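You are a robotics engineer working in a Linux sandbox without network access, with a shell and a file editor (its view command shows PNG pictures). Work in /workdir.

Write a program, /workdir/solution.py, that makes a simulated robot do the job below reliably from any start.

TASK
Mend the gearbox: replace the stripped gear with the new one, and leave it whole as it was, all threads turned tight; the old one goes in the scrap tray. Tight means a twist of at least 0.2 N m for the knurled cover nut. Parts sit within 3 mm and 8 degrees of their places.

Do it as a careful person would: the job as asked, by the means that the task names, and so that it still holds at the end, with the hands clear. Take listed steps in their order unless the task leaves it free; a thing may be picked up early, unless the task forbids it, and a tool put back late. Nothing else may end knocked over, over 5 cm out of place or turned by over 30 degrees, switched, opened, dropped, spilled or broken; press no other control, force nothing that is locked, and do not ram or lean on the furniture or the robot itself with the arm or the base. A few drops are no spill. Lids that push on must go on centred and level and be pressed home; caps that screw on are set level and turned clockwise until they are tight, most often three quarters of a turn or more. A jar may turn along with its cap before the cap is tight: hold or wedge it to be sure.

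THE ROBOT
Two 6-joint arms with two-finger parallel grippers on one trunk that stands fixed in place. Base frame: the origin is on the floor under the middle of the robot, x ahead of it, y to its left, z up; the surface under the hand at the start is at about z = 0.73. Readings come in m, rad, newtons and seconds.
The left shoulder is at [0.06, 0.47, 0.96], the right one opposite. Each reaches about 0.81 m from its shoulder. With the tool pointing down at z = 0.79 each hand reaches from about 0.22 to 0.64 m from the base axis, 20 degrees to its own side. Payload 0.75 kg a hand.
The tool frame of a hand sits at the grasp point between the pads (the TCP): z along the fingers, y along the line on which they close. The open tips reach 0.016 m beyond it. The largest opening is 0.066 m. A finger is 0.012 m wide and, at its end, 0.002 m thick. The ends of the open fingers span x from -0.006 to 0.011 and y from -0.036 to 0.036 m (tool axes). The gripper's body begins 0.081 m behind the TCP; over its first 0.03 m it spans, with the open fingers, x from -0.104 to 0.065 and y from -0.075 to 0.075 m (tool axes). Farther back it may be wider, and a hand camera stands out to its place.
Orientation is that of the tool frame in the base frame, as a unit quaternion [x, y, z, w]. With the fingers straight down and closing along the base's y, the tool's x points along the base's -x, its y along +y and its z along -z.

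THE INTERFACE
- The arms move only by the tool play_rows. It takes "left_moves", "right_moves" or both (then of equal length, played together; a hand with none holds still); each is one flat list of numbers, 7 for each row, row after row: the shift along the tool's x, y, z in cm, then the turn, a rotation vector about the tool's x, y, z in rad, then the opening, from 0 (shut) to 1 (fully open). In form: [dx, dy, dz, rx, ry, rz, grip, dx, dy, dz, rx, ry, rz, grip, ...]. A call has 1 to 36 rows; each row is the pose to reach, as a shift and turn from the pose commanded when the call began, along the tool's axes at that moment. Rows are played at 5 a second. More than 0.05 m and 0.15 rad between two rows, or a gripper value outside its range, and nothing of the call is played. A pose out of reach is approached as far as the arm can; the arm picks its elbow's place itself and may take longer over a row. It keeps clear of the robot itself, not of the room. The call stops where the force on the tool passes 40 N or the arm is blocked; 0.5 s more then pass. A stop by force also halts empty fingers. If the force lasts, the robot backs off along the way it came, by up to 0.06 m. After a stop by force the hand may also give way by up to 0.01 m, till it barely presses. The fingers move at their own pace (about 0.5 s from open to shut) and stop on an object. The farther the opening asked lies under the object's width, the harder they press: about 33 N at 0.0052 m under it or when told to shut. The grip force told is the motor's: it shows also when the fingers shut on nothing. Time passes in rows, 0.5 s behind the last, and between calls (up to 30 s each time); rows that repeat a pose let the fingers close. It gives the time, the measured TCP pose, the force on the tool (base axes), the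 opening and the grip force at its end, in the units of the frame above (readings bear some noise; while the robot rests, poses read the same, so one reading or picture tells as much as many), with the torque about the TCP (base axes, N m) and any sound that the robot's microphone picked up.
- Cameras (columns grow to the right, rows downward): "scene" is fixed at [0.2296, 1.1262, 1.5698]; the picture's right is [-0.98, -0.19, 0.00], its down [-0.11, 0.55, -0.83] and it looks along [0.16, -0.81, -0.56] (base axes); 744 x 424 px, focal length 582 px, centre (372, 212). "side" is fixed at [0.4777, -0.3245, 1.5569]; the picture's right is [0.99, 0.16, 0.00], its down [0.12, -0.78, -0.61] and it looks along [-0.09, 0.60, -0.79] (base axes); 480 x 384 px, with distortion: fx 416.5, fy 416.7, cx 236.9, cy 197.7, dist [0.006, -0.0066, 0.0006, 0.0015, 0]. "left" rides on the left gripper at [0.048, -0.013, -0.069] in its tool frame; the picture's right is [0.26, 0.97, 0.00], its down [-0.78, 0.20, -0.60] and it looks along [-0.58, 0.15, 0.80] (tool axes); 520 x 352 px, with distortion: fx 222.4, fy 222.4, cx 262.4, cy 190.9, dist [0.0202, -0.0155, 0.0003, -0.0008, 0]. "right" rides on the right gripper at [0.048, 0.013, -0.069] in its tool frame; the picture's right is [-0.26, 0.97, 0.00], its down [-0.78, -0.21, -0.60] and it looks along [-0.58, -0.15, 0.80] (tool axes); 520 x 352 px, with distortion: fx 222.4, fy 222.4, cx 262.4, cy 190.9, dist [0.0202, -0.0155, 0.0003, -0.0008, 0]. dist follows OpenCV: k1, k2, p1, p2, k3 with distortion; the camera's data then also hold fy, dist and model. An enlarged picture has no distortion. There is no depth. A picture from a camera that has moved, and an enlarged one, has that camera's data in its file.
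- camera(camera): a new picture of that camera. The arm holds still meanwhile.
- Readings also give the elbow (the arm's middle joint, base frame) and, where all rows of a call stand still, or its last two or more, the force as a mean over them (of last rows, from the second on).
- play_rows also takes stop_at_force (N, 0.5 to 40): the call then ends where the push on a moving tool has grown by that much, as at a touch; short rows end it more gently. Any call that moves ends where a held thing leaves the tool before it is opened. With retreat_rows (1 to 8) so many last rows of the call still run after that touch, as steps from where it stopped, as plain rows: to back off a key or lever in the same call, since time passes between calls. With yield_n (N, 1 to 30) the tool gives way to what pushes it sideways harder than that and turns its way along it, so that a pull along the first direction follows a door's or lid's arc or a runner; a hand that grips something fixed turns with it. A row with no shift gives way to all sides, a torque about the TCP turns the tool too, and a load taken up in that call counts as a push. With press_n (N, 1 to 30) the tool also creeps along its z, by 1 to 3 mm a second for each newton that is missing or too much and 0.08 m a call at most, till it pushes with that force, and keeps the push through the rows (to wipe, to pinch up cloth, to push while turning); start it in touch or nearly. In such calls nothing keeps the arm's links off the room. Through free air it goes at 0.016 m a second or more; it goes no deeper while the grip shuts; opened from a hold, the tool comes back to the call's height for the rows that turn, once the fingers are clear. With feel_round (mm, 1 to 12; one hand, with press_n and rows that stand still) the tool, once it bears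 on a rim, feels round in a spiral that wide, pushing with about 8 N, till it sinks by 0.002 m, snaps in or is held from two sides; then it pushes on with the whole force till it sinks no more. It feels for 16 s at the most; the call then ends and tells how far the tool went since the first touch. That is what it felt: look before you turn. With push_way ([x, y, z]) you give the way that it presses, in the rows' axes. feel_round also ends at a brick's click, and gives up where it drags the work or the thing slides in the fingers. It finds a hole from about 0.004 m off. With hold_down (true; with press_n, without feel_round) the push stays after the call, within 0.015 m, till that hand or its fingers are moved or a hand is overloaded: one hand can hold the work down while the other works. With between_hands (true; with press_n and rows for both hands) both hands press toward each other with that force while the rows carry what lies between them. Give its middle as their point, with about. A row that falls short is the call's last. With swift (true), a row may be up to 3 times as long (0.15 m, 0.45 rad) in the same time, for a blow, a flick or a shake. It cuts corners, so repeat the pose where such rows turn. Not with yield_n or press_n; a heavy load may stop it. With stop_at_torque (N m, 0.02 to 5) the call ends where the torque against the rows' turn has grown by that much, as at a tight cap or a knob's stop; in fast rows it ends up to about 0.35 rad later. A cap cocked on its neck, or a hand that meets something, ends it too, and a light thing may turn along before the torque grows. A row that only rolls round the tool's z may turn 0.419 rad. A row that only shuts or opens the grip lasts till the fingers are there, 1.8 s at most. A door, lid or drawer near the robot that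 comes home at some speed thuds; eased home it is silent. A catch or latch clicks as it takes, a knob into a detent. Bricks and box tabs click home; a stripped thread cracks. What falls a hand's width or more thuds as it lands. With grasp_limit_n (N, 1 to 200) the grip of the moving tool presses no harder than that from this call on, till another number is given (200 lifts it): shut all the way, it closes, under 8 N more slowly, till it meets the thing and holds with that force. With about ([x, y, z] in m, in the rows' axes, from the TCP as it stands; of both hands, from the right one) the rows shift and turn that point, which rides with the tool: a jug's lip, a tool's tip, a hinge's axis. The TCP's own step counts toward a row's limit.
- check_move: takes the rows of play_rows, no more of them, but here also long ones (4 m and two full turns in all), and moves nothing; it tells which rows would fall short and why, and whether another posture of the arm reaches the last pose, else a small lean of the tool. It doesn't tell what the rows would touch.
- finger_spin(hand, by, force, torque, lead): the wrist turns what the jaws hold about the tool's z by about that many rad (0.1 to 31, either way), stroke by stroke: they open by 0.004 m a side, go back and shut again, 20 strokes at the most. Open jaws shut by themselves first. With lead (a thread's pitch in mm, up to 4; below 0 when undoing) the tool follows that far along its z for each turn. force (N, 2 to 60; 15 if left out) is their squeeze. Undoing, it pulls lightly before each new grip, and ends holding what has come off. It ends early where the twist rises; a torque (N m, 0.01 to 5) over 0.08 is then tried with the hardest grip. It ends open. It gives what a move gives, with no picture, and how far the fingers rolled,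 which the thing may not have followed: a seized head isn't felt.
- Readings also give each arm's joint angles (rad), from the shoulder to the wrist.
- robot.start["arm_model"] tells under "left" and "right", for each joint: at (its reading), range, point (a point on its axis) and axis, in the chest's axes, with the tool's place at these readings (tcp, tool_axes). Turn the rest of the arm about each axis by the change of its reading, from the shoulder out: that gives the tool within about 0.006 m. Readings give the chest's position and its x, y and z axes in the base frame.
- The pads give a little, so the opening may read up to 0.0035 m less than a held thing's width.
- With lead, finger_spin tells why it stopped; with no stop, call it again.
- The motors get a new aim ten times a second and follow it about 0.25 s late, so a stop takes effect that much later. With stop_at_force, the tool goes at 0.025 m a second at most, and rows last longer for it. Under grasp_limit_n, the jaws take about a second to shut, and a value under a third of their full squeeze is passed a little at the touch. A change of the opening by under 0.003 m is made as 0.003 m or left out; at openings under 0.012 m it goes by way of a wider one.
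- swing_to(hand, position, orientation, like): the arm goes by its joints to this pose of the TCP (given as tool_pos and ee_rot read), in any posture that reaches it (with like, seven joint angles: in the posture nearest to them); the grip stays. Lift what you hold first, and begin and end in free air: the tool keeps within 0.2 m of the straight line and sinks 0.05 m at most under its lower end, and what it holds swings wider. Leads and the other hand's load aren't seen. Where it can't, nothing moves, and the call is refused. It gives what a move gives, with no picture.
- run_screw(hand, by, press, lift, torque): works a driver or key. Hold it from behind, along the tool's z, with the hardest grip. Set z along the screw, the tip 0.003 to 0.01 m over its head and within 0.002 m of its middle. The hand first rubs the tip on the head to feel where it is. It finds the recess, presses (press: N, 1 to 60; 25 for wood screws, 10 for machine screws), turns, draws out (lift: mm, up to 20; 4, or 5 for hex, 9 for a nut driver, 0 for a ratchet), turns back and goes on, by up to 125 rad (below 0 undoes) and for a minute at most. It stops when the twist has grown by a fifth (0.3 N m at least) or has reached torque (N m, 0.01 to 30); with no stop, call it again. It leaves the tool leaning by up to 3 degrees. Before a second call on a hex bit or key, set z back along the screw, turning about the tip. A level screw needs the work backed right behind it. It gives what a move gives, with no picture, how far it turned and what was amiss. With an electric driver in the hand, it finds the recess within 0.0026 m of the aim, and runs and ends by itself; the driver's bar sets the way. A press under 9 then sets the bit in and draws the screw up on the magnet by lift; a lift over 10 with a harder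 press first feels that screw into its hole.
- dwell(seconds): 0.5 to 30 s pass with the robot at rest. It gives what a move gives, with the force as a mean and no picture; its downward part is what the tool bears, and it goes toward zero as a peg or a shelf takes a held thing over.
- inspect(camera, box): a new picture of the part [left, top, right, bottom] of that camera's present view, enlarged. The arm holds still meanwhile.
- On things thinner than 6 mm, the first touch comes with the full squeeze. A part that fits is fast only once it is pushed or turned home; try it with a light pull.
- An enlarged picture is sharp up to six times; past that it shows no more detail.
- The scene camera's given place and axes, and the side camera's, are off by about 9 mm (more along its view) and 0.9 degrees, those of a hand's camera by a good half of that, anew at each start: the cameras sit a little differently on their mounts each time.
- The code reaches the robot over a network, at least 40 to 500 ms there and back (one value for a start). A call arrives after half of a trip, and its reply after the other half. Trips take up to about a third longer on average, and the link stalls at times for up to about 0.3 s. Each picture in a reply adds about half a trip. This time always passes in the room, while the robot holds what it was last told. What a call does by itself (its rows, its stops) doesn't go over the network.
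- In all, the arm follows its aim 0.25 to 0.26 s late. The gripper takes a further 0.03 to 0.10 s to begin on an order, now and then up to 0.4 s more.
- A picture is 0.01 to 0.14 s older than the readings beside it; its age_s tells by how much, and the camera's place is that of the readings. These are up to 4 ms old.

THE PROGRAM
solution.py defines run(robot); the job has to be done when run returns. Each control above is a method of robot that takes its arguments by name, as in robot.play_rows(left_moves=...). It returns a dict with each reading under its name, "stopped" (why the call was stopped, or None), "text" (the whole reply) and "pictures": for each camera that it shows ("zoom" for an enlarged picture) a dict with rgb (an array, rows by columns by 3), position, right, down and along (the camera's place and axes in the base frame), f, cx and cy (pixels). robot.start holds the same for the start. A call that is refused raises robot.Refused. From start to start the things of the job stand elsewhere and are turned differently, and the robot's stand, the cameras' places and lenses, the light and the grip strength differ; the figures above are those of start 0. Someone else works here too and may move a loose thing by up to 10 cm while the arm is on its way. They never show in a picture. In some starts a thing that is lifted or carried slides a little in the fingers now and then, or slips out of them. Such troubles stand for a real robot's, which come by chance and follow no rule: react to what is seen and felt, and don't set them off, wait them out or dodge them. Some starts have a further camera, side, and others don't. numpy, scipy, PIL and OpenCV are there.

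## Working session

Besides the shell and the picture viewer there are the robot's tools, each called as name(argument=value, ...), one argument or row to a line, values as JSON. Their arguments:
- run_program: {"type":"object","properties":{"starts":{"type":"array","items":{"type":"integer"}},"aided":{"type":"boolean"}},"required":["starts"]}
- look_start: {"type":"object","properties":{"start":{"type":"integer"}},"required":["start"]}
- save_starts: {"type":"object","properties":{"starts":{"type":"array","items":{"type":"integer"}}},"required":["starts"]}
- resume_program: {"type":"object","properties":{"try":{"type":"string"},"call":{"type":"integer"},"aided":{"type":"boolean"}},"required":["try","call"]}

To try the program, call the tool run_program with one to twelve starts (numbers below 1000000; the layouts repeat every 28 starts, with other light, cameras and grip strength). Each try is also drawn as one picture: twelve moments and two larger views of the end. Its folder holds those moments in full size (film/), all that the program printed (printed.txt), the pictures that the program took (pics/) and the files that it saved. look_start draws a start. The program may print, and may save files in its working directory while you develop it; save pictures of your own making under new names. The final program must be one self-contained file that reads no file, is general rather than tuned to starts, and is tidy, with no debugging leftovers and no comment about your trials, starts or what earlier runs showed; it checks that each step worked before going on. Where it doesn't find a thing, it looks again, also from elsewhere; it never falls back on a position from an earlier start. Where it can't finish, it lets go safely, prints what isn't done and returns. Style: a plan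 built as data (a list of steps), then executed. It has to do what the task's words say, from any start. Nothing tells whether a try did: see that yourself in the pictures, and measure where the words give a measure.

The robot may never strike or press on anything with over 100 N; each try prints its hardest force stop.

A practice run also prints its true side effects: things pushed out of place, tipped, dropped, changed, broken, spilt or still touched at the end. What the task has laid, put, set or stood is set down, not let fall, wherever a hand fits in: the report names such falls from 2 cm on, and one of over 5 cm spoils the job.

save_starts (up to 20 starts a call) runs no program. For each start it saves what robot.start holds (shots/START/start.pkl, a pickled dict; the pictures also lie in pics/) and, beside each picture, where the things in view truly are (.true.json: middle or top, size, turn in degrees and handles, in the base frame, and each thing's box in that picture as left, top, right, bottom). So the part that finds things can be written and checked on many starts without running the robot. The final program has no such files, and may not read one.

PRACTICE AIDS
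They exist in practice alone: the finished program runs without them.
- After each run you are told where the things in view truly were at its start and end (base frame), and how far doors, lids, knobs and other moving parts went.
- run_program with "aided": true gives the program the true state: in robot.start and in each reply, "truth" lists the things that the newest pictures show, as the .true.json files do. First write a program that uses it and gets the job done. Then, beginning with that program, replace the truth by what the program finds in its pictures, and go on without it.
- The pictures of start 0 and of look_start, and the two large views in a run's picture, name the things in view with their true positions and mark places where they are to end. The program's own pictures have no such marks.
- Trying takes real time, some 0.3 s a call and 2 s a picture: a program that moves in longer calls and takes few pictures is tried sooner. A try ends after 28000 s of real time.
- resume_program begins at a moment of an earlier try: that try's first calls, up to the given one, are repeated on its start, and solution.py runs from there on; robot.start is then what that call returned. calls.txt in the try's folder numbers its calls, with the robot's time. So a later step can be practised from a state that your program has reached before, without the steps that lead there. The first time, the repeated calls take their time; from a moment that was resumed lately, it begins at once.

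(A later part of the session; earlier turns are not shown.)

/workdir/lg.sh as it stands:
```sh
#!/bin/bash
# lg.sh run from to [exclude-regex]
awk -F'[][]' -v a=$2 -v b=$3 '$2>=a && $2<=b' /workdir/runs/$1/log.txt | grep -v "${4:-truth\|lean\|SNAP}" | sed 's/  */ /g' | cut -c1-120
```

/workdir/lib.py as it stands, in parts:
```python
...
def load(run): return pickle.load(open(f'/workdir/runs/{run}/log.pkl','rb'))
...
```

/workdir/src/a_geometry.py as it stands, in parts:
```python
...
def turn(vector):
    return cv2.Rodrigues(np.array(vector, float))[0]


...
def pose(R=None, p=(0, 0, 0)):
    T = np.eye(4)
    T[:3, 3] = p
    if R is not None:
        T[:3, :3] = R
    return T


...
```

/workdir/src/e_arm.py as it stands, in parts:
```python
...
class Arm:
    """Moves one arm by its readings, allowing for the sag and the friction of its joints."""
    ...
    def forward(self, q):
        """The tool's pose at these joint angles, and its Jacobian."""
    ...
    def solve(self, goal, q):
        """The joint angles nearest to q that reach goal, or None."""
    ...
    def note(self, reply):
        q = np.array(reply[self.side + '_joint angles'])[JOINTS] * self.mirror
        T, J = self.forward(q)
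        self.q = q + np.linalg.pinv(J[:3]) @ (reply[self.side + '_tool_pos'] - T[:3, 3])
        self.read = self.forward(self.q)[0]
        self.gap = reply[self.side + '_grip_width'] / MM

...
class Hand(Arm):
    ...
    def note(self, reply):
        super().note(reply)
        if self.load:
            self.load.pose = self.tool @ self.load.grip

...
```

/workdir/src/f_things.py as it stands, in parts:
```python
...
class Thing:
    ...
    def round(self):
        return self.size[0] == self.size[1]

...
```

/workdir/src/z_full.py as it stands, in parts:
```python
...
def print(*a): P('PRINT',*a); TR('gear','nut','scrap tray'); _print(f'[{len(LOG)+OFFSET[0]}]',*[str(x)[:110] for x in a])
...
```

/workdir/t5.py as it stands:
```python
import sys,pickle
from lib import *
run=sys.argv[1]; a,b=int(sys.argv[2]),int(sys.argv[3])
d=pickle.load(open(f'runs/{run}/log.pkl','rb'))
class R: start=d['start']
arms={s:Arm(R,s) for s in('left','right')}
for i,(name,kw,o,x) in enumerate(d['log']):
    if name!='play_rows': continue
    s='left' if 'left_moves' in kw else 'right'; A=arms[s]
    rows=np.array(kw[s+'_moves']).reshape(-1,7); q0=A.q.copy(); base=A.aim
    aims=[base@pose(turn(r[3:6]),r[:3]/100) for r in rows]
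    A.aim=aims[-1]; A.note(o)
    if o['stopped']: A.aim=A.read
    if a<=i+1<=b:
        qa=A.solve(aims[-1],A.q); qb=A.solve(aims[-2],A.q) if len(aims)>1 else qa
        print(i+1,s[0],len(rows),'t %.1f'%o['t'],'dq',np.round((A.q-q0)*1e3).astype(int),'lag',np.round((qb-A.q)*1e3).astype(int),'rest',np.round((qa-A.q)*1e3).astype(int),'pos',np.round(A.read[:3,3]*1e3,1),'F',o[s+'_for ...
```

```bash
cd /workdir; for s in 0 16 3 13 26 19; do echo == $s; grep "WEIGH\|pull\|  H \[\|TRIAL\|grip \[\|PRINT\|tilted\|^Trouble" runs/018_start$s/log.txt | sed 's/  */ /g; s/\[0.742, 0.824\]//; s/, 0.783//' | awk '{printf "%s", $0; if ($2=="H"||$2=="grip") printf " | "; else printf "\n"}' | cut -c1-420; done; grep -h FEEL runs/018_start26/log.txt | cut -c1-700
```

```text
== 0
[42] H [0.387, 0.246] -117.0 0  | [46] WEIGH 3 0.2 [-0.1 0.2 -5.6] H [0.386, 0.246] -117.0 0 
[48] WEIGH 6 0.3 [ 0. 1.1 -9. ] H [0.384, 0.248] -117.0 0 
[50] WEIGH 9 0.5 [ 3. -2.9 -9.4] H [0.384, 0.248] -116.0 0 [0.742, 0.825]
[70] H [0.384, 0.248] -117.0 0  | [76] H [0.384, 0.248] -117.0 0  | [83] H [0.384, 0.248] -116.0 0  | [89] H [0.385, 0.248] -116.0 0  | [95] H [0.385, 0.248] -116.0 0  | [101] H [0.385, 0.248] -116.0 0  | [107] pull 0.211798261058882 77.19115350670313
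[111] H [0.385, 0.248] -116.0 0  | [118] pull 1.0216831283714756 77.8912526064398
[122] H [0.385, 0.248] -116.0 0  | [128] pull 5.133675809142368 82.9272875244964
[131] grip [-0. 0. 21.7] tiltxy [0.3 0.1] | [135] grip [-0. 0.1 21.5] tiltxy [ 0.7 -0. ] | [136] H [0.385, 0.248] -116.0 0  | [139] TRIAL A 0 [-0.9 0.4 1.6] [-0.5 -0.4 -2.8] [1.1, -1.5, 0.1]
[142] grip [-0. 0. 21.5] tiltxy [ 0.7 -0. ] | [143] H [0.385, 0.248] -116.0 0  | [146] TRIAL B 0 [0.9 0.3 1.7] [-0.7 -0.4 -3.6] [-2.2, 1.3, -1.1]
[149] grip [-0.2 0.1 21.5] tiltxy [ 1.6 -0.1] | [150] H [0.384, 0.248] -117.0 0  | [153] TRIAL C 0 [ 0.9 -0.2 1.8] [ 7.6 8.1 -4.8] [-2.5, 2.3, 0.1]
[156] grip [-0.2 0.1 21.6] tiltxy [ 1.5 -0.2] | [157] H [0.384, 0.248] -117.0 0  | [160] TRIAL A 1.5 [-1.9 -0.5 1. ] [-1. -0.8 -1.9] [0.9, -0.7, -1.9]
[163] grip [-0.2 0.1 21.5] tiltxy [ 1.5 -0.2] | [164] H [0.384, 0.248] -117.0 0  | [167] TRIAL B 1.5 [-1.3 -0.9 1.6] [-0.9 -0.5 -2.9] [3.0, -3.7, -0.3]
[170] grip [-0.4 0.1 21.6] tiltxy [ 2.6 -0.5] | [171] H [0.384, 0.247] -117.0 0  | [174] TRIAL C 1.5 [0.8 0.7 2.1] [ 4.9 -0.2 -4.1] [-6.8, -1.6, 3.7]
[177] grip [-0.4 0.2 21.5] tiltxy [ 2.7 -0.7] | [178] PRINT Traceback (most recent call last):
== 16
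[58] H [0.357, -0.054] -139.0 0  | [63] WEIGH 3 0.1 [-2.6 -2.9 -2.2] H [0.357, -0.055] -139.0 0 
[65] WEIGH 6 0.0 [6.4 8.9 0.6] H [0.356, -0.056] -139.0 0 
[67] WEIGH 9 0.6 [ 0.7 0.9 -4.3] H [0.354, -0.057] -139.0 0 [0.742, 0.825]
[88] H [0.354, -0.057] -139.0 0  | [96] H [0.354, -0.057] -139.0 0  | [102] H [0.354, -0.057] -139.0 0  | [108] H [0.354, -0.057] -139.0 0  | [114] H [0.354, -0.057] -139.0 0  | [122] H [0.354, -0.057] -139.0 0  | [128] H [0.354, -0.057] -139.0 0  | [134] pull 0.24803765026892854 77.44329352506463
[138] H [0.354, -0.057] -139.0 0  | [147] pull 5.213077701822111 83.2345113809575
[150] grip [ 1.1 0.3 22.7] tiltxy [ 0. -1.5] | [153] grip [ 1.2 0.3 22.7] tiltxy [-0.1 -1.5] | [154] H [0.354, -0.057] -139.0 0  | [157] TRIAL A 0 [-0.5 -0.9 2.3] [-0. 0.7 -2.3] [-0.6, -1.3, -2.5]
[160] grip [ 1.2 0.3 22.7] tiltxy [-0.2 -1.5] | [161] H [0.354, -0.057] -139.0 0  | [164] TRIAL B 0 [0.4 1.2 0.9] [ 0.6 0.7 -3. ] [-4.8, -5.6, -1.8]
[167] grip [ 1.5 0.3 22.8] tiltxy [-2.1 -1.6] | [168] H [0.354, -0.057] -139.0 0  | [171] TRIAL C 0 [0.1 1.2 2.3] [ 1.1 0.1 -4.5] [3.3, 3.3, 1.1]
[174] grip [ 1.8 0.3 22.3] tiltxy [-4.1 -1.9] | [175] H [0.354, -0.057] -139.0 0  | [178] TRIAL A 1.5 [-1.3 1.2 5.1] [1.1 0.4 0.6] [1.4, 0.2, -0.8]
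[181] grip [ 1.8 0.3 22.2] tiltxy [-4.1 -1.8] | [182] H [0.354, -0.057] -139.0 0  | [185] TRIAL B 1.5 [ 0.6 -1.6 1.8] [-0.4 0.2 -2.7] [-3.1, -1.2, -2.9]
[188] grip [ 2.1 0.4 22.3] tiltxy [-5.7 -2. ] | [189] H [0.354, -0.057] -139.0 0  | [192] TRIAL C 1.5 [-1.2 1.4 3.2] [ 1.6 0.3 -4.3] [2.0, 4.3, 1.3]
[195] grip [ 2.3 0.4 22.1] tiltxy [-7.7 -2.5] | [196] H [0.354, -0.057] -139.0 0  | [199] TRIAL A 2.5 [-2.1 0.4 1.7] [-1.5 0.6 1. ] [3.4, 5.1, 1.0]
[202] grip [ 2.3 0.4 22.1] tiltxy [-7.7 -2.3] | [203] H [0.354, -0.057] -139.0 0  | [206] TRIAL B 2.5 [-0.3 -3.3 1. ] [ 0.8 0.4 -1.9] [-2.2, -2.3, -0.9]
[209] grip [ 2.3 0.4 22.1] tiltxy [-7.7 -2. ] | [210] H [0.354, -0.057] -139.0 0  | [213] TRIAL C 2.5 [-2.2 -1.3 1.3] [ 0.9 1.1 -4.1] [-3.7, -3.7, -2.8]
[216] grip [ 2.5 0.3 21.5] tiltxy [-10.1 -1.9] | [217] PRINT Traceback (most recent call last):
== 3
[53] H [0.436, 0.083] -89.0 0  | [60] WEIGH 3 -0.1 [ 9.2 -9.7 1.8] H [0.435, 0.084] -89.0 0 
[62] WEIGH 6 0.2 [-5.6 6.4 -5.4] H [0.434, 0.085] -89.0 0 
[64] WEIGH 9 0.3 [ 9.4 -9.2 -4.5] H [0.434, 0.086] -89.0 0 
[85] H [0.434, 0.086] -89.0 0  | [94] H [0.434, 0.086] -89.0 0  | [103] H [0.434, 0.086] -89.0 0  | [109] H [0.434, 0.086] -89.0 0  | [115] H [0.434, 0.086] -89.0 0  | [123] H [0.434, 0.086] -89.0 0  | [129] pull 2.7547556830944675 77.22979632252758
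[133] H [0.434, 0.086] -89.0 0  | [142] pull 0.3876503536314191 78.04962556697026
[146] H [0.434, 0.086] -89.0 0  | [152] pull 3.584984863514218 82.77599929474377
[155] grip [ 0.4 0.1 21.6] tiltxy [-0.2 -0.1] | [158] grip [ 0.4 0.1 21.4] tiltxy [ 0.3 -0.3] | [159] H [0.434, 0.086] -89.0 0  | [162] TRIAL A 0 [-0.6 0.6 0.8] [-0.6 -0.5 -3.3] [-6.4, 6.4, -5.3]
[165] grip [ 0.4 0.1 21.4] tiltxy [ 0.7 -0.4] | [166] H [0.433, 0.086] -90.0 0  | [169] TRIAL B 0 [1. 0.1 2. ] [-0.4 -1.6 -2.7] [1.7, -3.3, -1.9]
[172] grip [ 0.3 0.2 21.5] tiltxy [ 1. -0.6] | [173] H [0.432, 0.085] -91.0 0  | [176] TRIAL C 0 [-0.7 -0.3 2.2] [2.6 1.6 0.6] [-9.5, 9.1, 4.4]
[179] grip [ 0.5 0.1 21.4] tiltxy [ 0. -0.6] | [180] H [0.432, 0.085] -91.0 0  | [183] TRIAL A 1.5 [0.9 1.1 2.4] [0.2 1.4 0.9] [-10.3, 8.5, -1.2]
[186] grip [ 0.5 0.2 21.5] tiltxy [ 0.1 -0.6] | [187] H [0.432, 0.085] -91.0 0  | [190] TRIAL B 1.5 [-0.3 -1.5 3.5] [-0.2 -1.1 -3.5] [1.0, 0.3, -2.7]
[193] grip [ 0.4 0.2 21.5] tiltxy [ 0.2 -0.7] | [194] H [0.432, 0.085] -91.0 0  | [197] TRIAL C 1.5 [0.8 1. 0.5] [ 9.9 10.1 -5.1] [-4.0, 4.9, -1.0]
[200] grip [ 1.1 0.2 21.3] tiltxy [-3.3 -0.7] | [201] H [0.432, 0.085] -91.0 0  | [204] TRIAL A 2.5 [-1.6 -1.7 2.4] [-2.9 -1.3 0.7] [-6.9, 6.6, -1.3]
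[207] grip [ 1.1 0.1 21.3] tiltxy [-3.3 -0.6] | [208] H [0.432, 0.085] -91.0 0  | [211] TRIAL B 2.5 [-3.3 -3. 1.5] [-1.1 -2. -3.3] [-1.1, 1.0, -4.8]
[214] grip [ 1. 0.2 21.4] tiltxy [-3. -0.9] | [215] H [0.43, 0.085] -92.0 0  | [218] TRIAL C 2.5 [ 1.3 -2.5 0.8] [ 8.1 -0.8 0.7] [-9.7, 8.7, 6.0]
[221] grip [ 1. 0.2 21.4] tiltxy [-3.2 -0.8] | [222] H [0.43, 0.085] -92.0 0  | [225] TRIAL A 0 [0.1 1.1 0.7] [0.7 0.4 0. ] [6.8, -7.1, 2.8]
[228] grip [ 1. 0.2 21.4] tiltxy [-3.1 -0.8] | [229] H [0.43, 0.085] -92.0 0  | [232] TRIAL B 0 [0.6 0.1 4.2] [ 0.1 -0.5 -2.4] [-0.3, -0.3, -1.8]
[235] grip [ 0.9 0.2 21.4] tiltxy [-2.6 -0.9] | [236] H [0.43, 0.085] -92.0 0  | [239] TRIAL C 0 [-0.1 1. 0.5] [-1.6 -2.9 -4. ] [-8.1, 8.8, -3.8]
[242] grip [ 0.7 0.3 21.1] tiltxy [-3.3 -1.7] | [243] H [0.428, 0.084] -95.0 0  | [246] TRIAL A 1.5 [ 0.9 -0.8 3. ] [ 1.5 -1.1 1. ] [-4.3, 4.2, -2.1]
[249] grip [ 0.7 0.3 21.1] tiltxy [-3.3 -1.6] | [250] H [0.428, 0.084] -95.0 0  | [253] TRIAL B 1.5 [0.1 1.2 1.6] [-0.8 -0.8 -3.6] [-0.5, 1.8, -1.6]
[256] grip [ 0.7 0.4 21. ] tiltxy [-3.4 -2.1] | [257] H [0.427, 0.084] -95.0 0  | [260] TRIAL C 1.5 [-0.2 -0.6 4.3] [ 0. -0.4 -4.8] [-4.8, 5.6, -2.8]
[263] grip [ 0.5 0.3 20.1] tiltxy [-2.6 -1.4] | [264] H [0.423, 0.084] -98.0 0  | [267] TRIAL A 2.5 [ 0.9 -3.1 2.3] [ 2.2 -1.9 0.9] [0.1, 0.5, 2.6]
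[270] grip [ 0.5 0.2 20.1] tiltxy [-2.8 -1.3] | [271] H [0.423, 0.084] -98.0 0  | [274] TRIAL B 2.5 [1.6 2.4 1.6] [3.3 1.5 0.6] [-3.3, 4.0, -0.5]
[277] grip [ 0.6 0.2 20.1] tiltxy [-3.1 -1.2] | [278] H [0.423, 0.084] -98.0 0  | [281] TRIAL C 2.5 [1.5 1.3 1.1] [-1.8 -3.7 -3.9] [4.7, -5.2, 1.3]
[286] grip [ 0.5 0.1 21.3] tiltxy [-4.5 -0.6] | [289] PRINT ^^^^^^^^^^^^^^^
== 13
[72] H [0.477, 0.078] -135.0 0  | [77] WEIGH 3 -0.2 [ 7.5 -7.5 0.4] H [0.475, 0.079] -135.0 0 
[79] WEIGH 6 0.2 [-0.1 -0.2 -3.3] H [0.474, 0.079] -135.0 0 [0.742, 0.825]
[81] WEIGH 9 0.1 [ 2.3 -1.9 -3.7] H [0.475, 0.082] -135.0 0 
[101] H [0.475, 0.082] -135.0 0  | [110] H [0.475, 0.082] -135.0 0  | [116] H [0.475, 0.082] -135.0 0  | [122] H [0.475, 0.082] -135.0 0  | [130] H [0.475, 0.082] -135.0 0  | [138] H [0.475, 0.082] -135.0 0  | [147] pull 2.335264381231217 76.69494672299525
[151] H [0.475, 0.082] -135.0 0  | [158] pull 3.2915791560379493 77.48688350521371
[162] H [0.475, 0.082] -135.0 0  | [171] pull 5.088574012406477 82.88354703201361
[174] grip [ 3. 0.1 20.2] tiltxy [-0.2 -0.2] | [178] grip [ 3.1 0. 19.6] tiltxy [ 0.3 -0.3] | [179] H [0.475, 0.082] -135.0 0  | [182] TRIAL A 0 [-1.4 -0.5 -1.9] [-0.2 -0.4 -1.1] [-10.6, 10.2, -1.5]
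[185] grip [ 3.1 0. 19.6] tiltxy [ 0.3 -0.3] | [186] H [0.475, 0.082] -135.0 0  | [189] TRIAL B 0 [0.1 1.1 1.5] [-0.8 -0.3 -3. ] [9.7, -10.6, 1.1]
[192] grip [ 2.9 0. 19.7] tiltxy [ 1.9 -0.3] | [193] H [0.474, 0.082] -135.0 0  | [196] TRIAL C 0 [-1.5 0. -2.9] [-0.5 0. -3.6] [-17.4, 13.2, 3.6]
[199] grip [ 3.1 0.1 19.3] tiltxy [ 2.4 -0.5] | [200] H [0.474, 0.082] -135.0 0  | [203] TRIAL A 1.5 [3.5 1.6 4.2] [3.4 2.4 0.7] [6.5, -5.1, 2.0]
[206] grip [ 3.1 0.1 19.2] tiltxy [ 2.4 -0.6] | [207] H [0.474, 0.082] -135.0 0  | [210] TRIAL B 1.5 [1.6 2.9 9.6] [1.3 2.9 0.4] [15.1, -14.2, 4.9]
[213] grip [ 3.2 0.1 19.2] tiltxy [ 2.4 -0.5] | [214] H [0.474, 0.082] -135.0 0  | [217] TRIAL C 1.5 [-1.6 -0.8 2. ] [-0.1 -0.1 -4.2] [-2.1, -0.8, 4.5]
[220] grip [ 2.6 0.1 18.7] tiltxy [ 5.1 -0.6] | [221] H [0.474, 0.082] -135.0 0  | [224] TRIAL A 2.5 [-2.8 0.7 0.5] [-0.6 0.6 0.6] [6.8, -6.3, 1.0]
[227] grip [ 2.6 0.1 18.7] tiltxy [ 5.2 -0.8] | [228] H [0.474, 0.082] -135.0 0  | [231] TRIAL B 2.5 [-4. 0.7 -0.1] [-2.5 -0.4 -4.5] [-12.2, 11.9, -7.6]
[234] grip [ 2.4 0.1 18.7] tiltxy [ 6.3 -0.8] | [235] H [0.473, 0.083] -136.0 0  | [235] PRINT .carry(shift@job.on_shaft(part,h,yaw))
== 26
[66] H [0.391, 0.01] -104.0 0  | [70] WEIGH 3 0.1 [ 8.6 -12. 0.5] H [0.391, 0.011] -104.0 0 
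[72] WEIGH 6 0.1 [-6.6 10.2 -8.2] H [0.389, 0.013] -104.0 0 
[74] WEIGH 9 3.5 [-0.2 1.6 -7.4] H [0.39, 0.012, 0.786] -103.0 0 [0.745, 0.828]
[95] H [0.389, 0.013] -103.0 0  | [104] H [0.39, 0.013] -103.0 0  | [111] H [0.39, 0.013] -103.0 0  | [120] H [0.39, 0.013] -103.0 0  | [128] H [0.39, 0.013] -103.0 0  | [134] H [0.39, 0.013] -103.0 0  | [141] pull 1.2776713830474629 76.95647068708678
[145] H [0.39, 0.013] -103.0 0  | [152] pull 0.3626751601975009 77.75767410157242
[156] H [0.39, 0.013] -103.0 0  | [162] pull 3.0320693062768633 80.60701846955165
[165] grip [ 1.1 -0.1 22.3] tiltxy [-0.1 0.3] | [168] grip [ 1.2 -0.1 22.1] tiltxy [0.2 0.3] | [169] H [0.39, 0.013] -103.0 0  | [172] TRIAL A 0 [-1.2 0.2 0.1] [ 0.3 0.1 -0.3] [6.9, -10.6, 2.5]
[175] grip [ 1.2 -0.1 22. ] tiltxy [0.2 0.3] | [176] H [0.39, 0.013] -103.0 0  | [179] TRIAL B 0 [1.4 0.3 2.6] [-0.3 -0.3 -3.8] [9.9, -13.9, 2.0]
[182] grip [ 1.1 -0.1 22. ] tiltxy [0.9 0.3] | [183] H [0.39, 0.013] -103.0 0  | [186] TRIAL C 0 [0.9 0.4 0.6] [-0.5 -0.4 -4. ] [0.7, 0.5, 1.4]
[189] grip [ 1.1 0.1 21.8] tiltxy [ 0.9 -0.6] | [190] H [0.389, 0.014] -103.0 0  | [193] TRIAL A 1.5 [1.3 2.2 6. ] [2.4 1.3 4.6] [6.3, -9.6, 0.0]
[196] grip [ 1.2 0.1 21.8] tiltxy [ 0.9 -0.6] | [197] H [0.389, 0.014] -103.0 0  | [200] TRIAL B 1.5 [2.2 2.1 7.1] [1.8 0.9 0.7] [1.7, -2.7, 0.1]
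[203] grip [ 1.2 0.1 21.8] tiltxy [ 0.9 -0.5] | [204] H [0.389, 0.014] -103.0 0  | [207] TRIAL C 1.5 [1.3 2.3 3.1] [ 9.1 4.4 -4. ] [1.2, -0.9, 2.4]
[210] grip [ 1.4 0.1 21.8] tiltxy [-0.2 -0.6] | [211] H [0.389, 0.014] -103.0 0  | [214] TRIAL A 2.5 [1.5 0.3 0.9] [3.5 0.6 0.7] [3.8, -6.3, 2.8]
[217] grip [ 1.4 0.1 21.7] tiltxy [-0.2 -0.5] | [218] H [0.389, 0.014] -103.0 0  | [221] TRIAL B 2.5 [-0.5 -2. 1.6] [-1.1 -1.1 -3.2] [7.5, -9.8, 0.0]
[224] grip [ 1.2 0. 21.8] tiltxy [ 0.8 -0.2] | [225] H [0.389, 0.015] -103.0 0  | [228] TRIAL C 2.5 [ 2.6 -1.9 3.1] [ 9.8 6.4 -5.7] [-2.1, 4.1, 3.4]
[231] grip [ 2.4 0. 21.4] tiltxy [-5.7 -0.3] | [232] H [0.389, 0.015] -103.0 0  | [235] TRIAL A 0 [ 0.8 -0.3 2.2] [-1.2 -0.4 -1.8] [-7.3, 9.4, -2.5]
[238] grip [ 2.5 0. 21.4] tiltxy [-5.8 -0.4] | [239] H [0.389, 0.015] -103.0 0  | [242] TRIAL B 0 [-0.9 0. 1.3] [-0.9 -0.4 -3.6] [1.9, -3.4, -0.2]
[245] grip [ 2.3 -0. 21.4] tiltxy [-4.9 -0.1] | [246] H [0.388, 0.015] -103.0 0  | [249] TRIAL C 0 [-0. 0.2 2.3] [-1.8 -2.7 -4. ] [3.0, -2.7, 3.1]
[252] grip [ 2.3 -0.1 21.2] tiltxy [-5.2 0.3] | [253] H [0.386, 0.014] -105.0 0  | [256] TRIAL A 1.5 [-1.1 -1.2 1.3] [-0.1 -0.8 -0.7] [3.2, -4.7, 1.1]
[259] grip [ 2.3 -0.1 21.2] tiltxy [-5.2 0.3] | [260] H [0.386, 0.014] -105.0 0  | [263] TRIAL B 1.5 [0.5 1.7 2.6] [1. 2.3 0.9] [-3.1, 5.6, -1.5]
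[266] grip [ 2.3 -0.1 21.2] tiltxy [-5.3 0.3] | [267] H [0.386, 0.014] -105.0 0  | [270] TRIAL C 1.5 [-1.9 -0.2 1.3] [-1.8 -1.6 -3.8] [-2.1, 2.6, -1.3]
[273] grip [ 2.4 0.1 21.1] tiltxy [-6. -0.7] | [274] H [0.385, 0.014] -106.0 0  | [277] TRIAL A 2.5 [2.3 2.1 2.2] [2.4 1.7 0.8] [1.3, -3.6, 1.2]
[280] grip [ 2.4 0.1 21.1] tiltxy [-6. -0.7] | [281] H [0.385, 0.014] -106.0 0  | [284] TRIAL B 2.5 [-1.1 -3. 1.9] [-0.8 -1.2 -3.2] [3.4, -4.1, -2.1]
[287] grip [ 2.3 0.1 21.1] tiltxy [-5.5 -0.6] | [288] H [0.385, 0.014] -106.0 0  | [291] TRIAL C 2.5 [2.4 0.6 2.6] [12.2 6.2 -3.8] [5.9, -7.1, 2.9]
[296] grip [ 2.3 0. 21.1] tiltxy [-5.6 -0.4] | 
== 19
[42] H [0.377, 0.237] -111.0 0  | [46] WEIGH 3 0.2 [ 0.2 0.8 -7.5] H [0.376, 0.238] -112.0 0 
[48] WEIGH 6 0.8 [-2.5 2.3 -8.1] H [0.374, 0.239, 0.784] -111.0 0 [0.742, 0.825]
[50] WEIGH 9 0.9 [ 3.4 -2. -9.9] H [0.373, 0.24, 0.784] -112.0 1 [0.742, 0.825]
[71] H [0.373, 0.24] -112.0 0  | [80] H [0.373, 0.24] -112.0 0  | [86] H [0.373, 0.24] -112.0 0  | [94] H [0.373, 0.24] -112.0 0  | [101] H [0.373, 0.24] -112.0 0  | [108] H [0.373, 0.24] -112.0 0  | [115] pull 0.7387571151276084 77.48144874302464
[119] H [0.373, 0.24] -112.0 0  | [125] pull 0.7024890387831162 78.32822605271838
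[129] H [0.373, 0.24] -111.0 0  | [135] pull 4.463624163056457 83.29969190336995
[138] grip [ 0.1 0.1 21.2] tiltxy [-0.2 -0.1] | [141] grip [ 0.2 0. 21. ] tiltxy [ 0.1 -0. ] | [142] H [0.373, 0.24] -111.0 0  | [145] TRIAL A 0 [-1.2 0.7 1.1] [ 1.2 -0. 0.3] [0.1, -0.1, 6.6]
[148] grip [ 0.2 0. 21. ] tiltxy [ 0.1 -0. ] | [149] H [0.373, 0.24] -111.0 0  | [152] TRIAL B 0 [0.9 0.1 1.2] [-0.7 -0.3 -3.9] [1.9, 0.0, 0.2]
[155] grip [-0. 0. 21.1] tiltxy [1.3 0. ] | [156] H [0.373, 0.24] -111.0 0  | [159] TRIAL C 0 [-0. 0.1 0.9] [-0.9 0.1 -3.9] [0.8, 0.2, 0.3]
[162] grip [-0.1 0. 21.1] tiltxy [1. 0.1] | [163] H [0.372, 0.242] -112.0 0  | [166] TRIAL A 1.5 [ 3.7 -1.3 2.4] [ 3.4 -1.2 0.3] [4.6, -4.1, 4.2]
[169] grip [ 0.1 0. 20.9] tiltxy [ 0. -0.1] | [170] H [0.372, 0.242] -112.0 0  | [173] TRIAL B 1.5 [0.7 1.3 1.4] [2.1 1.8 0.3] [2.6, -1.6, 1.5]
[176] grip [ 0.1 0. 20.9] tiltxy [-0.1 -0.1] | [177] H [0.372, 0.242] -112.0 0  | [180] TRIAL C 1.5 [-1.1 1.3 1.6] [-1.5 0.3 -4.4] [1.2, -0.8, 1.1]
[183] grip [-0.4 -0.1 20.7] tiltxy [1.4 0.6] | [184] H [0.372, 0.242] -112.0 0  | [187] TRIAL A 2.5 [ 2.6 -0.7 1.3] [ 3.3 -0.3 0.5] [0.8, -0.2, 3.0]
[190] grip [-0.4 -0.1 20.6] tiltxy [1.4 0.5] | [191] H [0.372, 0.242] -112.0 0  | [194] TRIAL B 2.5 [ 0.2 -2.7 1.6] [ 1.5 -1.6 0.2] [-3.5, 3.0, 0.3]
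[197] grip [-0.4 -0. 20.5] tiltxy [1.4 0.1] | [198] H [0.372, 0.242] -112.0 0  | [201] TRIAL C 2.5 [0.1 1.6 0.8] [-0.2 0.1 -3.8] [0.8, -0.4, 0.4]
[204] grip [-0.3 0. 20.5] tiltxy [ 0.6 -0.2] | [205] H [0.369, 0.243] -112.0 0  | [208] TRIAL A 0 [-0.6 0.5 1.2] [-0.9 0.8 -1.6] [-3.9, 3.9, -0.9]
[211] grip [-0.3 0. 20.5] tiltxy [ 0.6 -0.2] | [212] H [0.369, 0.243] -112.0 0  | [215] TRIAL B 0 [ 0.3 -0.4 2. ] [-0.8 -0.1 -3.2] [2.3, -1.6, -1.1]
[218] grip [-0.5 0. 20.6] tiltxy [ 1.9 -0. ] | [219] H [0.369, 0.243] -112.0 0  | [222] TRIAL C 0 [ 0.5 -0.2 1.6] [-0.4 0.4 -3.8] [0.4, -3.2, 10.3]
[225] grip [-0.7 -0. 20.6] tiltxy [3.3 0.1] | [226] H [0.368, 0.248] -111.0 0  | [229] TRIAL A 1.5 [ 1.5 -0.2 0.9] [ 1.8 -0.1 0.7] [3.8, -1.6, 6.7]
[232] grip [-0.7 0. 20.6] tiltxy [3.3 0. ] | [233] H [0.368, 0.248] -111.0 0  | [236] TRIAL B 1.5 [-1. 1.1 1. ] [-1.5 0.2 -3.9] [1.6, -2.1, -1.9]
[239] grip [-1. 0. 20.7] tiltxy [ 4.6 -0. ] | [240] H [0.367, 0.248] -111.0 0  | [243] TRIAL C 1.5 [ 1.2 -1. 0.5] [-0.3 0.3 -3.8] [-12.0, 1.9, 3.3]
[246] grip [-1.1 0.1 20.6] tiltxy [ 5.4 -0.6] | [247] H [0.369, 0.25] -111.0 0  | [250] TRIAL A 2.5 [1.1 2.4 1.7] [2.1 2.9 0.3] [-1.7, 1.3, 7.3]
[253] grip [-1.1 0.1 20.6] tiltxy [ 5.4 -0.5] | [254] H [0.369, 0.25] -111.0 0  | [257] TRIAL B 2.5 [1. 2.7 0.9] [3.2 3. 0.7] [3.2, -1.8, 4.4]
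[260] grip [-1.1 0.1 20.5] tiltxy [ 5.4 -0.5] | [261] H [0.369, 0.25] -111.0 0  | [264] TRIAL C 2.5 [2.8 1.4 2.1] [ 11.4 10. -10. ] [-0.8, 0.3, 1.7]
[268] PRINT ~~~^^^^^^^^^^^^
[186] FEEL ['t: 386.5', 'the left tool went since the first touch: [-0.002, 0.002, -0.0046]', 'stopped in row 3 (left hand): it sank and bears again, or is held from two sides; the commanded pose is now the measured one'] [0.7, 0.5, 1.4]
[207] FEEL ['t: 433.8', 'the left tool went since the first touch: [0.004, -0.0021, -0.0051]', 'stopped in row 3 (left hand): it sank and bears again, or is held from two sides; the commanded pose is now the measured one'] [1.2, -0.9, 2.4]
[228] FEEL ['t: 488.7', 'the left tool went since the first touch: [0.0087, 0.0023, -0.0065]'] [-2.1, 4.1, 3.4]
[249] FEEL ['t: 537.0', 'the left tool went since the first touch: [-0.0055, 0.0017, -0.0047]', 'stopped in row 3 (left hand): it sank and bears again, or is held from two sides; the commanded pose is now the measured one'] [3.0, -2.7, 3.1]
[270] FEEL ['t: 589.0', 'the left tool went since the first touch: [-0.0047, 0.0038, -0.0045]', 'stopped in row 3 (left hand): it sank and bears again, or is held from two sides; the commanded pose is now the measured one'] [-2.1, 2.6, -1.3]
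[291] FEEL ['t: 640.6', 'the left tool went since the first touch: [0.0077, -0.0021, -0.005]', 'stopped in row 3 (left hand): it sank and bears again, or is held from two sides; the commanded pose is now the measured one'] [5.9, -7.1, 2.9]
```

```bash
cd /workdir; python3 t5.py 018_start13 170 195 | cut -c1-150; ./lg.sh 018_start13 171 195 | grep carry; tail -12 runs/018_start3/log.txt | cut -c1-150; ./lg.sh 018_start3 286 289 | head; tail -4 runs/018_start19/log.txt | cut -c1-150; ./lg.sh 018_start19 264 268 | head
```

```text
172 l 1 t 346.4 dq [ 0  0 -1  0  5  0] lag [  0 -25 -19   3   5   1] rest [  0 -25 -19   3   5   1] pos [474.4  82.7 844.4] F [-7.6, 8.1, -1.9]
173 l 8 t 348.9 dq [  0 -15 -14   3  26  -2] lag [  0 -42 -25   0  10  -4] rest [  0 -27 -16   0   6   0] pos [474.1  82.3 857.2] F [-4.7, 4.4, -2.6]
175 l 36 t 357.3 dq [    0    15   -31     4    28 -2527] lag [  0 -22 -16   3   5   2] rest [  0 -22 -16   3   5  -4] pos [474.1  81.2 857.8] F [-10.
176 l 3 t 358.6 dq [ 0  1  9  0 -6  0] lag [  0 -23 -24   3  11  -4] rest [  0 -38 -15  -1   7  -1] pos [473.2  81.8 854.9] F [13.2, -12.2, -0.5]
177 l 6 t 360.6 dq [  1  31 -75   0  29  -4] lag [  4 -21  -1   1  -6   0] rest [  0 -36   7   1 -10   3] pos [479.3  75.4 859.3] F [-9.3, 10.4, -1.7]
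180 l 6 t 364.0 dq [ 1 23 -5 -5 -2 11] lag [  0 -21  -8   2  -7   1] rest [  0 -36   0   5  -3  -2] pos [479.2  76.4 847.7] F [2.5, -0.9, -1.7]
181 l 6 t 365.9 dq [  0   2  23   3 -19   0] lag [ -4 -20  -7   7   2  -6] rest [ -1 -35 -15   3   6  -2] pos [477.1  77.2 839.8] F [6.3, -6.0, -2.3]
182 l 6 t 367.9 dq [ 0  0 -3  0 -2  0] lag [ -5 -17 -17   7  -4  -6] rest [ -1 -32  -9   4  -1  -3] pos [478.   76.5 840.6] F [-10.6, 10.2, -1.5]
183 l 6 t 369.8 dq [  0 -10  -4   4  11   0] lag [  0 -45 -24   3  10  -5] rest [  0 -30 -16   0   6  -2] pos [477.5  76.3 847.2] F [-8.0, 7.3, -2.4]
184 l 6 t 371.7 dq [  0   6 -28  -4  23  -7] lag [ -4 -24  -7   1   1   0] rest [ -1 -39   1   4  -3   3] pos [479.   76.  852.2] F [2.5, -1.9, -0.2]
187 l 6 t 374.9 dq [  0   8   5   2 -12   9] lag [ -1 -26   9   5  -4   1] rest [ -1 -41   2   2   0  -2] pos [478.7  75.5 845.8] F [8.9, -8.8, 0.5]
188 l 6 t 376.8 dq [-3  0  9 -1 -5 -4] lag [ -2 -55   9  -1  -8  -2] rest [  2 -40   1   2  -4   1] pos [479.1  77.3 843.3] F [11.4, -11.8, 0.0]
189 l 36 t 384.8 dq [  4  -2  19  -4 -17   4] lag [ -5 -49  -2   3  -2   1] rest [ -1 -34 -10   6   1  -2] pos [477.5  76.9 838.8] F [9.7, -10.6, 1.1]
190 l 6 t 386.8 dq [ -2 -11   6   2   8  -4] lag [ -3 -50 -28   7  13  -1] rest [  1 -35 -20   4   9   2] pos [476.6  78.5 843.3] F [11.8, -11.7, -0.9
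191 l 6 t 388.8 dq [  0   0 -30   4  30  -2] lag [  0 -20 -17   3   1   6] rest [  0 -35  -9   0  -3   3] pos [476.8  77.1 852. ] F [-6.9, 7.3, -2.2]
194 l 6 t 391.9 dq [  0  53 -93  -4  64  -7] lag [  0 -23   0   0  -7   2] rest [  0 -39   8   3 -10   5] pos [479.2  76.  849. ] F [-2.1, 1.2, -1.3]
195 l 6 t 393.8 dq [  0   0  37   2 -30   7] lag [  0 -21  -9   5   4   4] rest [  0 -37 -17   2   8   1] pos [477.4  77.4 838.2] F [-6.5, 6.0, -3.7]
[173] carry z 94.9 err [-0.3 -0.5 0.8] tilt 0.7 gap 24.1
[177] carry z 92.4 err [ 1.4 -1.3 5.7] tilt 0.3 gap 24.1
[180] carry z 87.4 err [ 0.9 -0.2 1. ] tilt 0.3 gap 24.1
[181] carry z 83.9 err [-1.4 0.6 -3.4] tilt 0.2 gap 24.1
[182] carry z 79.9 err [-0.4 -0.1 1.4] tilt 0.1 gap 24.1
[183] carry z 87.4 err [-0.5 -0.3 0.5] tilt 0.2 gap 24.1
[184] carry z 92.4 err [ 0.6 -0.6 0.5] tilt 0.1 gap 24.1
[187] carry z 87.4 err [ 0.4 -1.1 -1. ] tilt 0.1 gap 24.1
[188] carry z 83.9 err [0.8 0.7 0. ] tilt 0.1 gap 24.1
[190] carry z 87.4 err [-1. 1.6 -3.4] tilt 0.2 gap 24.1
[191] carry z 92.4 err [-1.6 0.6 0.3] tilt 0.3 gap 24.1
[194] carry z 87.4 err [ 0.8 -0.4 2.8] tilt 0.2 gap 24.1
[195] carry z 83.9 err [-1.1 1. -4.4] tilt 0.2 gap 24.1
  File "solution.py", line 536, in send
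    raise Trouble(f"the {self.side} hand stopped: {reply['stopped'] or 'out of reach'}")
<run_path>.Trouble: the left hand stopped: out of reach

[289]    truth gearbox housing [0.419, 0.083, 0.783] -102.0 0 [0.742, 0.824]
[289]    truth gear cover [0.419, 0.083, 0.81] -102.0 0 [0.806, 0.814]
[289]    truth new gear [0.518, -0.037, 0.755] 143.0 0 [0.742, 0.768]
[289]    truth output gear [0.412, 0.048, 0.792] -102.0 0 [0.779, 0.805]
[289]    truth knurled cover nut [0.229, 0.159, 0.751] -146.0 0 [0.743, 0.759]
[289]    truth stripped gear [0.419, 0.083, 0.792] -102.0 0 [0.779, 0.805]
[289]    truth scrap tray [0.59, -0.142, 0.753] 148.0 0 [0.742, 0.764]
[289]    truth gearbox leaflet [0.749, 0.211, 0.863] -46.0 0 [0.73, 0.995]
[286] fit nut q=0.99 [226.7 155.3 760.8] yaw 91.9 tilt 1.5
[286] grip [ 0.5 0.1 21.3] tiltxy [-4.5 -0.6]
[287] carry z 10.0 err [ 0.4 -0.7 -1. ] tilt 0.3 gap 24.3
[288] carry z 3.0 err [ 1. -0. 0.6] tilt 0.1 gap 24.3
[289] !! {'left hand out of reach, approached as far as the arm can': "row 2 (row 2: the arm would meet the robot's body
[289] Traceback (most recent call last):
[289] PRINT ^^^^^^^^^^^^^^^
[268]    truth knurled cover nut [0.221, 0.408, 0.8] 1.0 2 [0.792, 0.807]
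[268]    truth stripped gear [0.369, 0.25, 0.792] -111.0 0 [0.779, 0.805]
[268]    truth scrap tray [0.362, -0.101, 0.753] -88.0 0 [0.742, 0.764]
[268]    truth gearbox leaflet [0.669, 0.175, 0.863] -89.0 0 [0.73, 0.995]
[264] !! {'stopped': 'stopped in row 3 (left hand): it sank and bears again, or is held from two sides; the commanded po
[264] FEEL ['t: 609.6', 'the left tool went since the first touch: [0.0099, 0.0042, -0.0103]', 'stopped in row 3 (left h
[264] TRIAL C 2.5 [2.8 1.4 2.1] [ 11.4 10. -10. ] [-0.8, 0.3, 1.7]
[265] carry z 87.4 err [-6.9 -8.3 2.7] tilt 0.4 gap 24.3
[265] STOP board [221.6 409.3 742. ] yaw -176.9 tilt 0.0
[268] !! {'left hand out of reach, approached as far as the arm can': "row 5 (row 5: the arm would meet the robot's body
[268] Traceback (most recent call last):
[268] PRINT ~~~^^^^^^^^^^^^
```

```bash
cd /workdir; grep -h '!!' runs/018_start3/log.txt runs/018_start19/log.txt | grep body | cut -c1-600; cat > t16.py <<'E'
import sys,pickle,glob
from lib import *
def table(run):
    d=load(run)
    class R: start=d['start']
    arms={s:Arm(R,s) for s in('left','right')}; out=[]
    for i,(name,kw,o,x) in enumerate(d['log']):
        if name!='play_rows': continue
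        s='left' if 'left_moves' in kw else 'right'; A=arms[s]
        rows=np.array(kw[s+'_moves']).reshape(-1,7); q0=A.q.copy(); base=A.aim
        aims=[base@pose(turn(r[3:6]),r[:3]/100) for r in rows]
        A.aim=aims[-1]; A.note(o)
        if o['stopped'] or any('out of reach' in k for k in o): A.aim=A.read; break
        if len(rows)>=6 and np.allclose(rows[-2],rows[-3]) and not np.allclose(rows[-1],rows[-2]):
            qb=A.solve(aims[-2],A.q); qa=A.solve(aims[-1],A.q)
            if qb is None or qa is None: continue
            out.append(dict(n=i+1,s=s,q=A.q.copy(),dq=A.q-q0,lag=qb-A.q,way=np.sign(qb-qa),lev=A.forward(A.q)[1][2],rows=len(rows),F=o[s+'_force'],z=A.read[2,3],bend=A.q[2]-.2))
    return out
if __name__=='__main__':
  for run in sys.argv[1:]:
    T=[t for t in table(run) if t['s']=='left' and abs(t['dq'][2])>.012 and abs(t['dq'][1])>.004]
    print(run)
    for t in sorted(T,key=lambda t:(t['way'][2],t['bend']))[::1]:
        print(t['n'],'bend %.2f'%t['bend'],'way',t['way'][1:3],'dq',np.round(t['dq'][[1,2,4]]*1e3).astype(int),'lag',np.round(t['lag'][[1,2,4]]*1e3).astype(int),t['rows'])
E
python3 t16.py 018_start13 | cut -c1-100
```

```text
[289] !! {'left hand out of reach, approached as far as the arm can': "row 2 (row 2: the arm would meet the robot's body; short by 0.004 m and 0.0 rad)"}
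[268] !! {'left hand out of reach, approached as far as the arm can': "row 5 (row 5: the arm would meet the robot's body; short by 0.013 m and 0.0 rad)"}
018_start13
194 bend 0.44 way [ 1. -1.] dq [ 53 -93  64] lag [-23   0  -7] 6
202 bend 0.47 way [ 1. -1.] dq [ 10 -18  -5] lag [-23 -54  44] 6
211 bend 0.48 way [ 1. -1.] dq [  6 -25  25] lag [-17 -68  58] 6
41 bend 0.49 way [ 1. -1.] dq [ 1382 -1385    34] lag [-24  -2  -2] 26
57 bend 0.50 way [ 1. -1.] dq [ 1430 -1368   -30] lag [-11 -20   0] 27
218 bend 0.50 way [ 1. -1.] dq [  9 -66  75] lag [   9 -152  123] 7
184 bend 0.53 way [ 1. -1.] dq [  6 -28  23] lag [-24  -7   1] 6
177 bend 0.54 way [ 1. -1.] dq [ 31 -75  29] lag [-21  -1  -6] 6
84 bend 0.55 way [-1. -1.] dq [-12 -16  20] lag [-44 -18   8] 6
86 bend 0.56 way [-1. -1.] dq [-35  15  28] lag [-44 -33  14] 6
82 bend 0.56 way [ 1. -1.] dq [  5 -12  -1] lag [-20  -7 -16] 6
153 bend 0.64 way [ 1. -1.] dq [  6 -13   8] lag [-16 -15   3] 6
173 bend 0.64 way [-1. -1.] dq [-15 -14  26] lag [-42 -25  10] 8
123 bend 0.65 way [ 1. -1.] dq [  4 -14   9] lag [-17 -13   4] 6
43 bend 0.82 way [-1. -1.] dq [-385  325   53] lag [-44 -21   9] 21
51 bend 1.87 way [-1. -1.] dq [-470  215  305] lag [-18 -10   0] 20
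29 bend 1.88 way [-1. -1.] dq [-455  214  308] lag [-13 -18   2] 20
222 bend 0.35 way [1. 1.] dq [  77 -137  102] lag [  73 -284  186] 6
224 bend 0.37 way [1. 1.] dq [  6 -12  -1] lag [  44 -221  152] 6
205 bend 0.49 way [-1.  1.] dq [-15  41 -13] lag [-52 -62  55] 6
212 bend 0.50 way [-1.  1.] dq [-14  17   3] lag [-43 -71  63] 6
208 bend 0.51 way [-1.  1.] dq [ -9  22 -19] lag [-46 -64  57] 6
59 bend 0.53 way [-1.  1.] dq [-16  31  11] lag [-43  -5   0] 6
70 bend 0.57 way [1. 1.] dq [ 15  44 -56] lag [-21   5  -7] 7
88 bend 0.61 way [-1.  1.] dq [-32  54 -24] lag [-38 -25  10] 6
99 bend 0.62 way [1. 1.] dq [ 25  15 -42] lag [-17   0  -3] 8
6 bend 1.47 way [-1.  1.] dq [-120  361 -302] lag [-41   2  -2] 10
45 bend 1.49 way [-1.  1.] dq [-469  676 -245] lag [-35   1  -6] 14
48 bend 1.65 way [-1.  1.] dq [ -60  156 -140] lag [-35   0   0] 10
19 bend 1.67 way [-1.  1.] dq [ -91  196 -173] lag [-29  -4   0] 10
```

```bash
cd /workdir; cat src/x3.py src/x5.py; head -30 src/x4.py; ls runs | cut -d_ -f1 | uniq | tr '\n' ' '
```

```text
def work(robot):
    L=Hand(robot,'left'); Rr=Hand(robot,'right')
    for h in (L,Rr):
        try: h.calibrate()
        except Trouble as e: P(e)
    def shot(h):
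        v=h.view(apply(h.tool@h.mount,[(-9,-9,1),(9,9,1)]),0); DBG('survey',h,v,None,flat(),0)
    home=lambda h,s:h.go(pose(down(0),[0.28,s*0.42,1.05]))
    home(Rr,-1)
    for x,y in ((0.42,0.36),(0.43,0.12)):
        L.go(pose(turn([0,0.3,0])@down(0),[x,y,1.02])); shot(L)
    home(L,1); robot.camera(camera='scene')
    for x,y in ((0.42,-0.30),(0.43,-0.08)):
        Rr.go(pose(turn([0,0.3,0])@down(0),[x,y,1.02])); shot(Rr)
def tq(r): return f"{r['left_ft_torque'][2]:+.2f}"
def spin(L,C,T,angle,n=2,**o):
    path=[L.q]
    for t in np.arange(1,n+1)/n: path.append(L.solve(L.as_read(C@flat(yaw=-angle*t)@inv(C)@T),path[-1]))
    r=L.send([L.forward(q+L.sag)[0] for q in path[1:]+path[-1:]*2],**o)
    return r,f"{(path[-1][5]+L.sag[5]-L.q[5])*1e3:.0f}/{tq(r)}"
def work(robot):
    L,Rr,H,nut,Tn=unsnap('/workdir/runs/014_start0/snap_snug.pkl'); N=nut_shape()
    def lk():
        T,q=L.look(N,Tn,2*MM,phases(N),tag='nut'); t=robot.truth['knurled cover nut']['yaw'],robot.truth['gearbox housing']['yaw']
        return f'<{t[0]:.0f},{t[1]:.0f},{np.degrees(heading(T)):.1f},{L.gap*1e3:.1f}>'
    for x,z in ((3,20),(5.5,20),(3,23),(0,20)):
        T=over(Tn,z,heading(L.tool)+np.pi,x); L.settle(T,0.5*MM,0.7*MM); out=[]
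        for k in range(3): out.append(spin(L,Tn,Tn@flat(yaw=-0.04*k)@inv(Tn)@T,0.04)[1])
        T=Tn@flat(yaw=-0.12)@inv(Tn)@T
        P('x',x,'z',z,'free',out,show(inv(T)@L.tool)); L.jaws(0,200); out=[lk()]
        for k in range(16):
            out.append(spin(L,Tn,Tn@flat(yaw=-0.04*k)@inv(Tn)@T,0.04)[1])
            if k%4==3: out.append(lk())
        P(' '.join(out)); L.jaws(0.036)
        T=over(Tn,z,heading(L.tool)+np.pi,3); L.go(T,0.01); L.settle(T,0.5*MM,0.7*MM); L.jaws(0,200); out=[lk()]
        for k in range(12):
            out.append(spin(L,Tn,Tn@flat(yaw=0.04*k)@inv(Tn)@T,-0.04)[1])
            if k%4==3: out.append(lk())
        P('undo',' '.join(out)); L.jaws(0.036)
    T=over(Tn,20,heading(L.tool)+np.pi,0); L.settle(T,0.5*MM,0.7*MM)
    r=robot.finger_spin(hand='left',by=2.0,force=15,torque=0.3,lead=1.0); P(r['text'][:600]); L.note(r); L.lose_aim(); P(lk())
def tq(r): return f"tz {r['left_ft_torque'][2]:+.3f} F {r['left_force']}"
def spin(L,T,angle,dz,n=36,**o):
    path=[L.q]
    for t in np.arange(1,n+1)/n: path.append(L.solve(L.as_read(flat(z=t*dz)@T@flat(yaw=angle*t)),path[-1]))
    r=L.send([L.forward(q+L.sag)[0] for q in path[1:]+path[-1:]*(0 if n==36 else 3)],**o)
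    P('spin',round(angle,3),tq(r),'lag',round((path[-1][5]+L.sag[5]-L.q[5])*1e3,1),'roll',round(L.q[5],3),'z',round(L.tool[2,3]*1e3,1),'gap',L.gap,r['stopped'])
    return r
def work(robot):
    L=Hand(robot,'left'); Rr=Hand(robot,'right')
    Rr.go(pose(down(0),[0.28,-0.42,1.05]))
    H=tp(robot.truth['gearbox housing']); house=housing_shape(('middle','output','cover','nut'))
    L.go(over(H,170,0)); L.calibrate()
    H,q=L.look(house,H,0.02,(0,-.07,.07),rise=5*MM,tag='H')
    L.go(over(H,125,0)); S=[]
    for r in (2,0,-2):
        L.roll_to(r); H,q=L.look(house,H,4*MM,tag='H'); S.append((L.read,inv(L.tool)@H))
    L.true_up(S); H=levelled(L.tool@S[-1][1]); P(show(L.flange))
    L.jaws(0.036); turned=0; N=nut_shape()
    L.roll_to(-1.0); yaw=heading(L.tool)+np.pi; T=over(H,92,yaw); L.go(T,0.01); L.settle(T,0.5*MM)
    L.look(N,H@flat(z=0.072),2*MM,phases(N),tag='nut'); TR('nut','housing')
    L.jaws(0,200); P(L.gap,robot.last['left_grip_force'])
    for k in range(12): spin(L,T@flat(yaw=-0.02*k),-0.02,0,2)
    L.jaws(0.036); L.look(N,H@flat(z=0.072),2*MM,phases(N),tag='nut'); TR('nut','housing')
    for k in range(8):
        L.roll_to(-2.6); yaw=heading(L.tool)+np.pi
        T=over(H,92+turned/2/np.pi,yaw)
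        L.settle(T,0.8*MM,tries=3); L.jaws(0,8)
        spin(L,T,-5.1,0.8*MM); turned+=5.1
        if k<7: L.jaws(0.036)
    nut=Part(N,H@flat(z=0.0785)); nut.grip=inv(L.tool)@nut.pose; L.load=nut
003 004 005 006 007 008 009 010 011 012 013 014 015 016 017 018 
```

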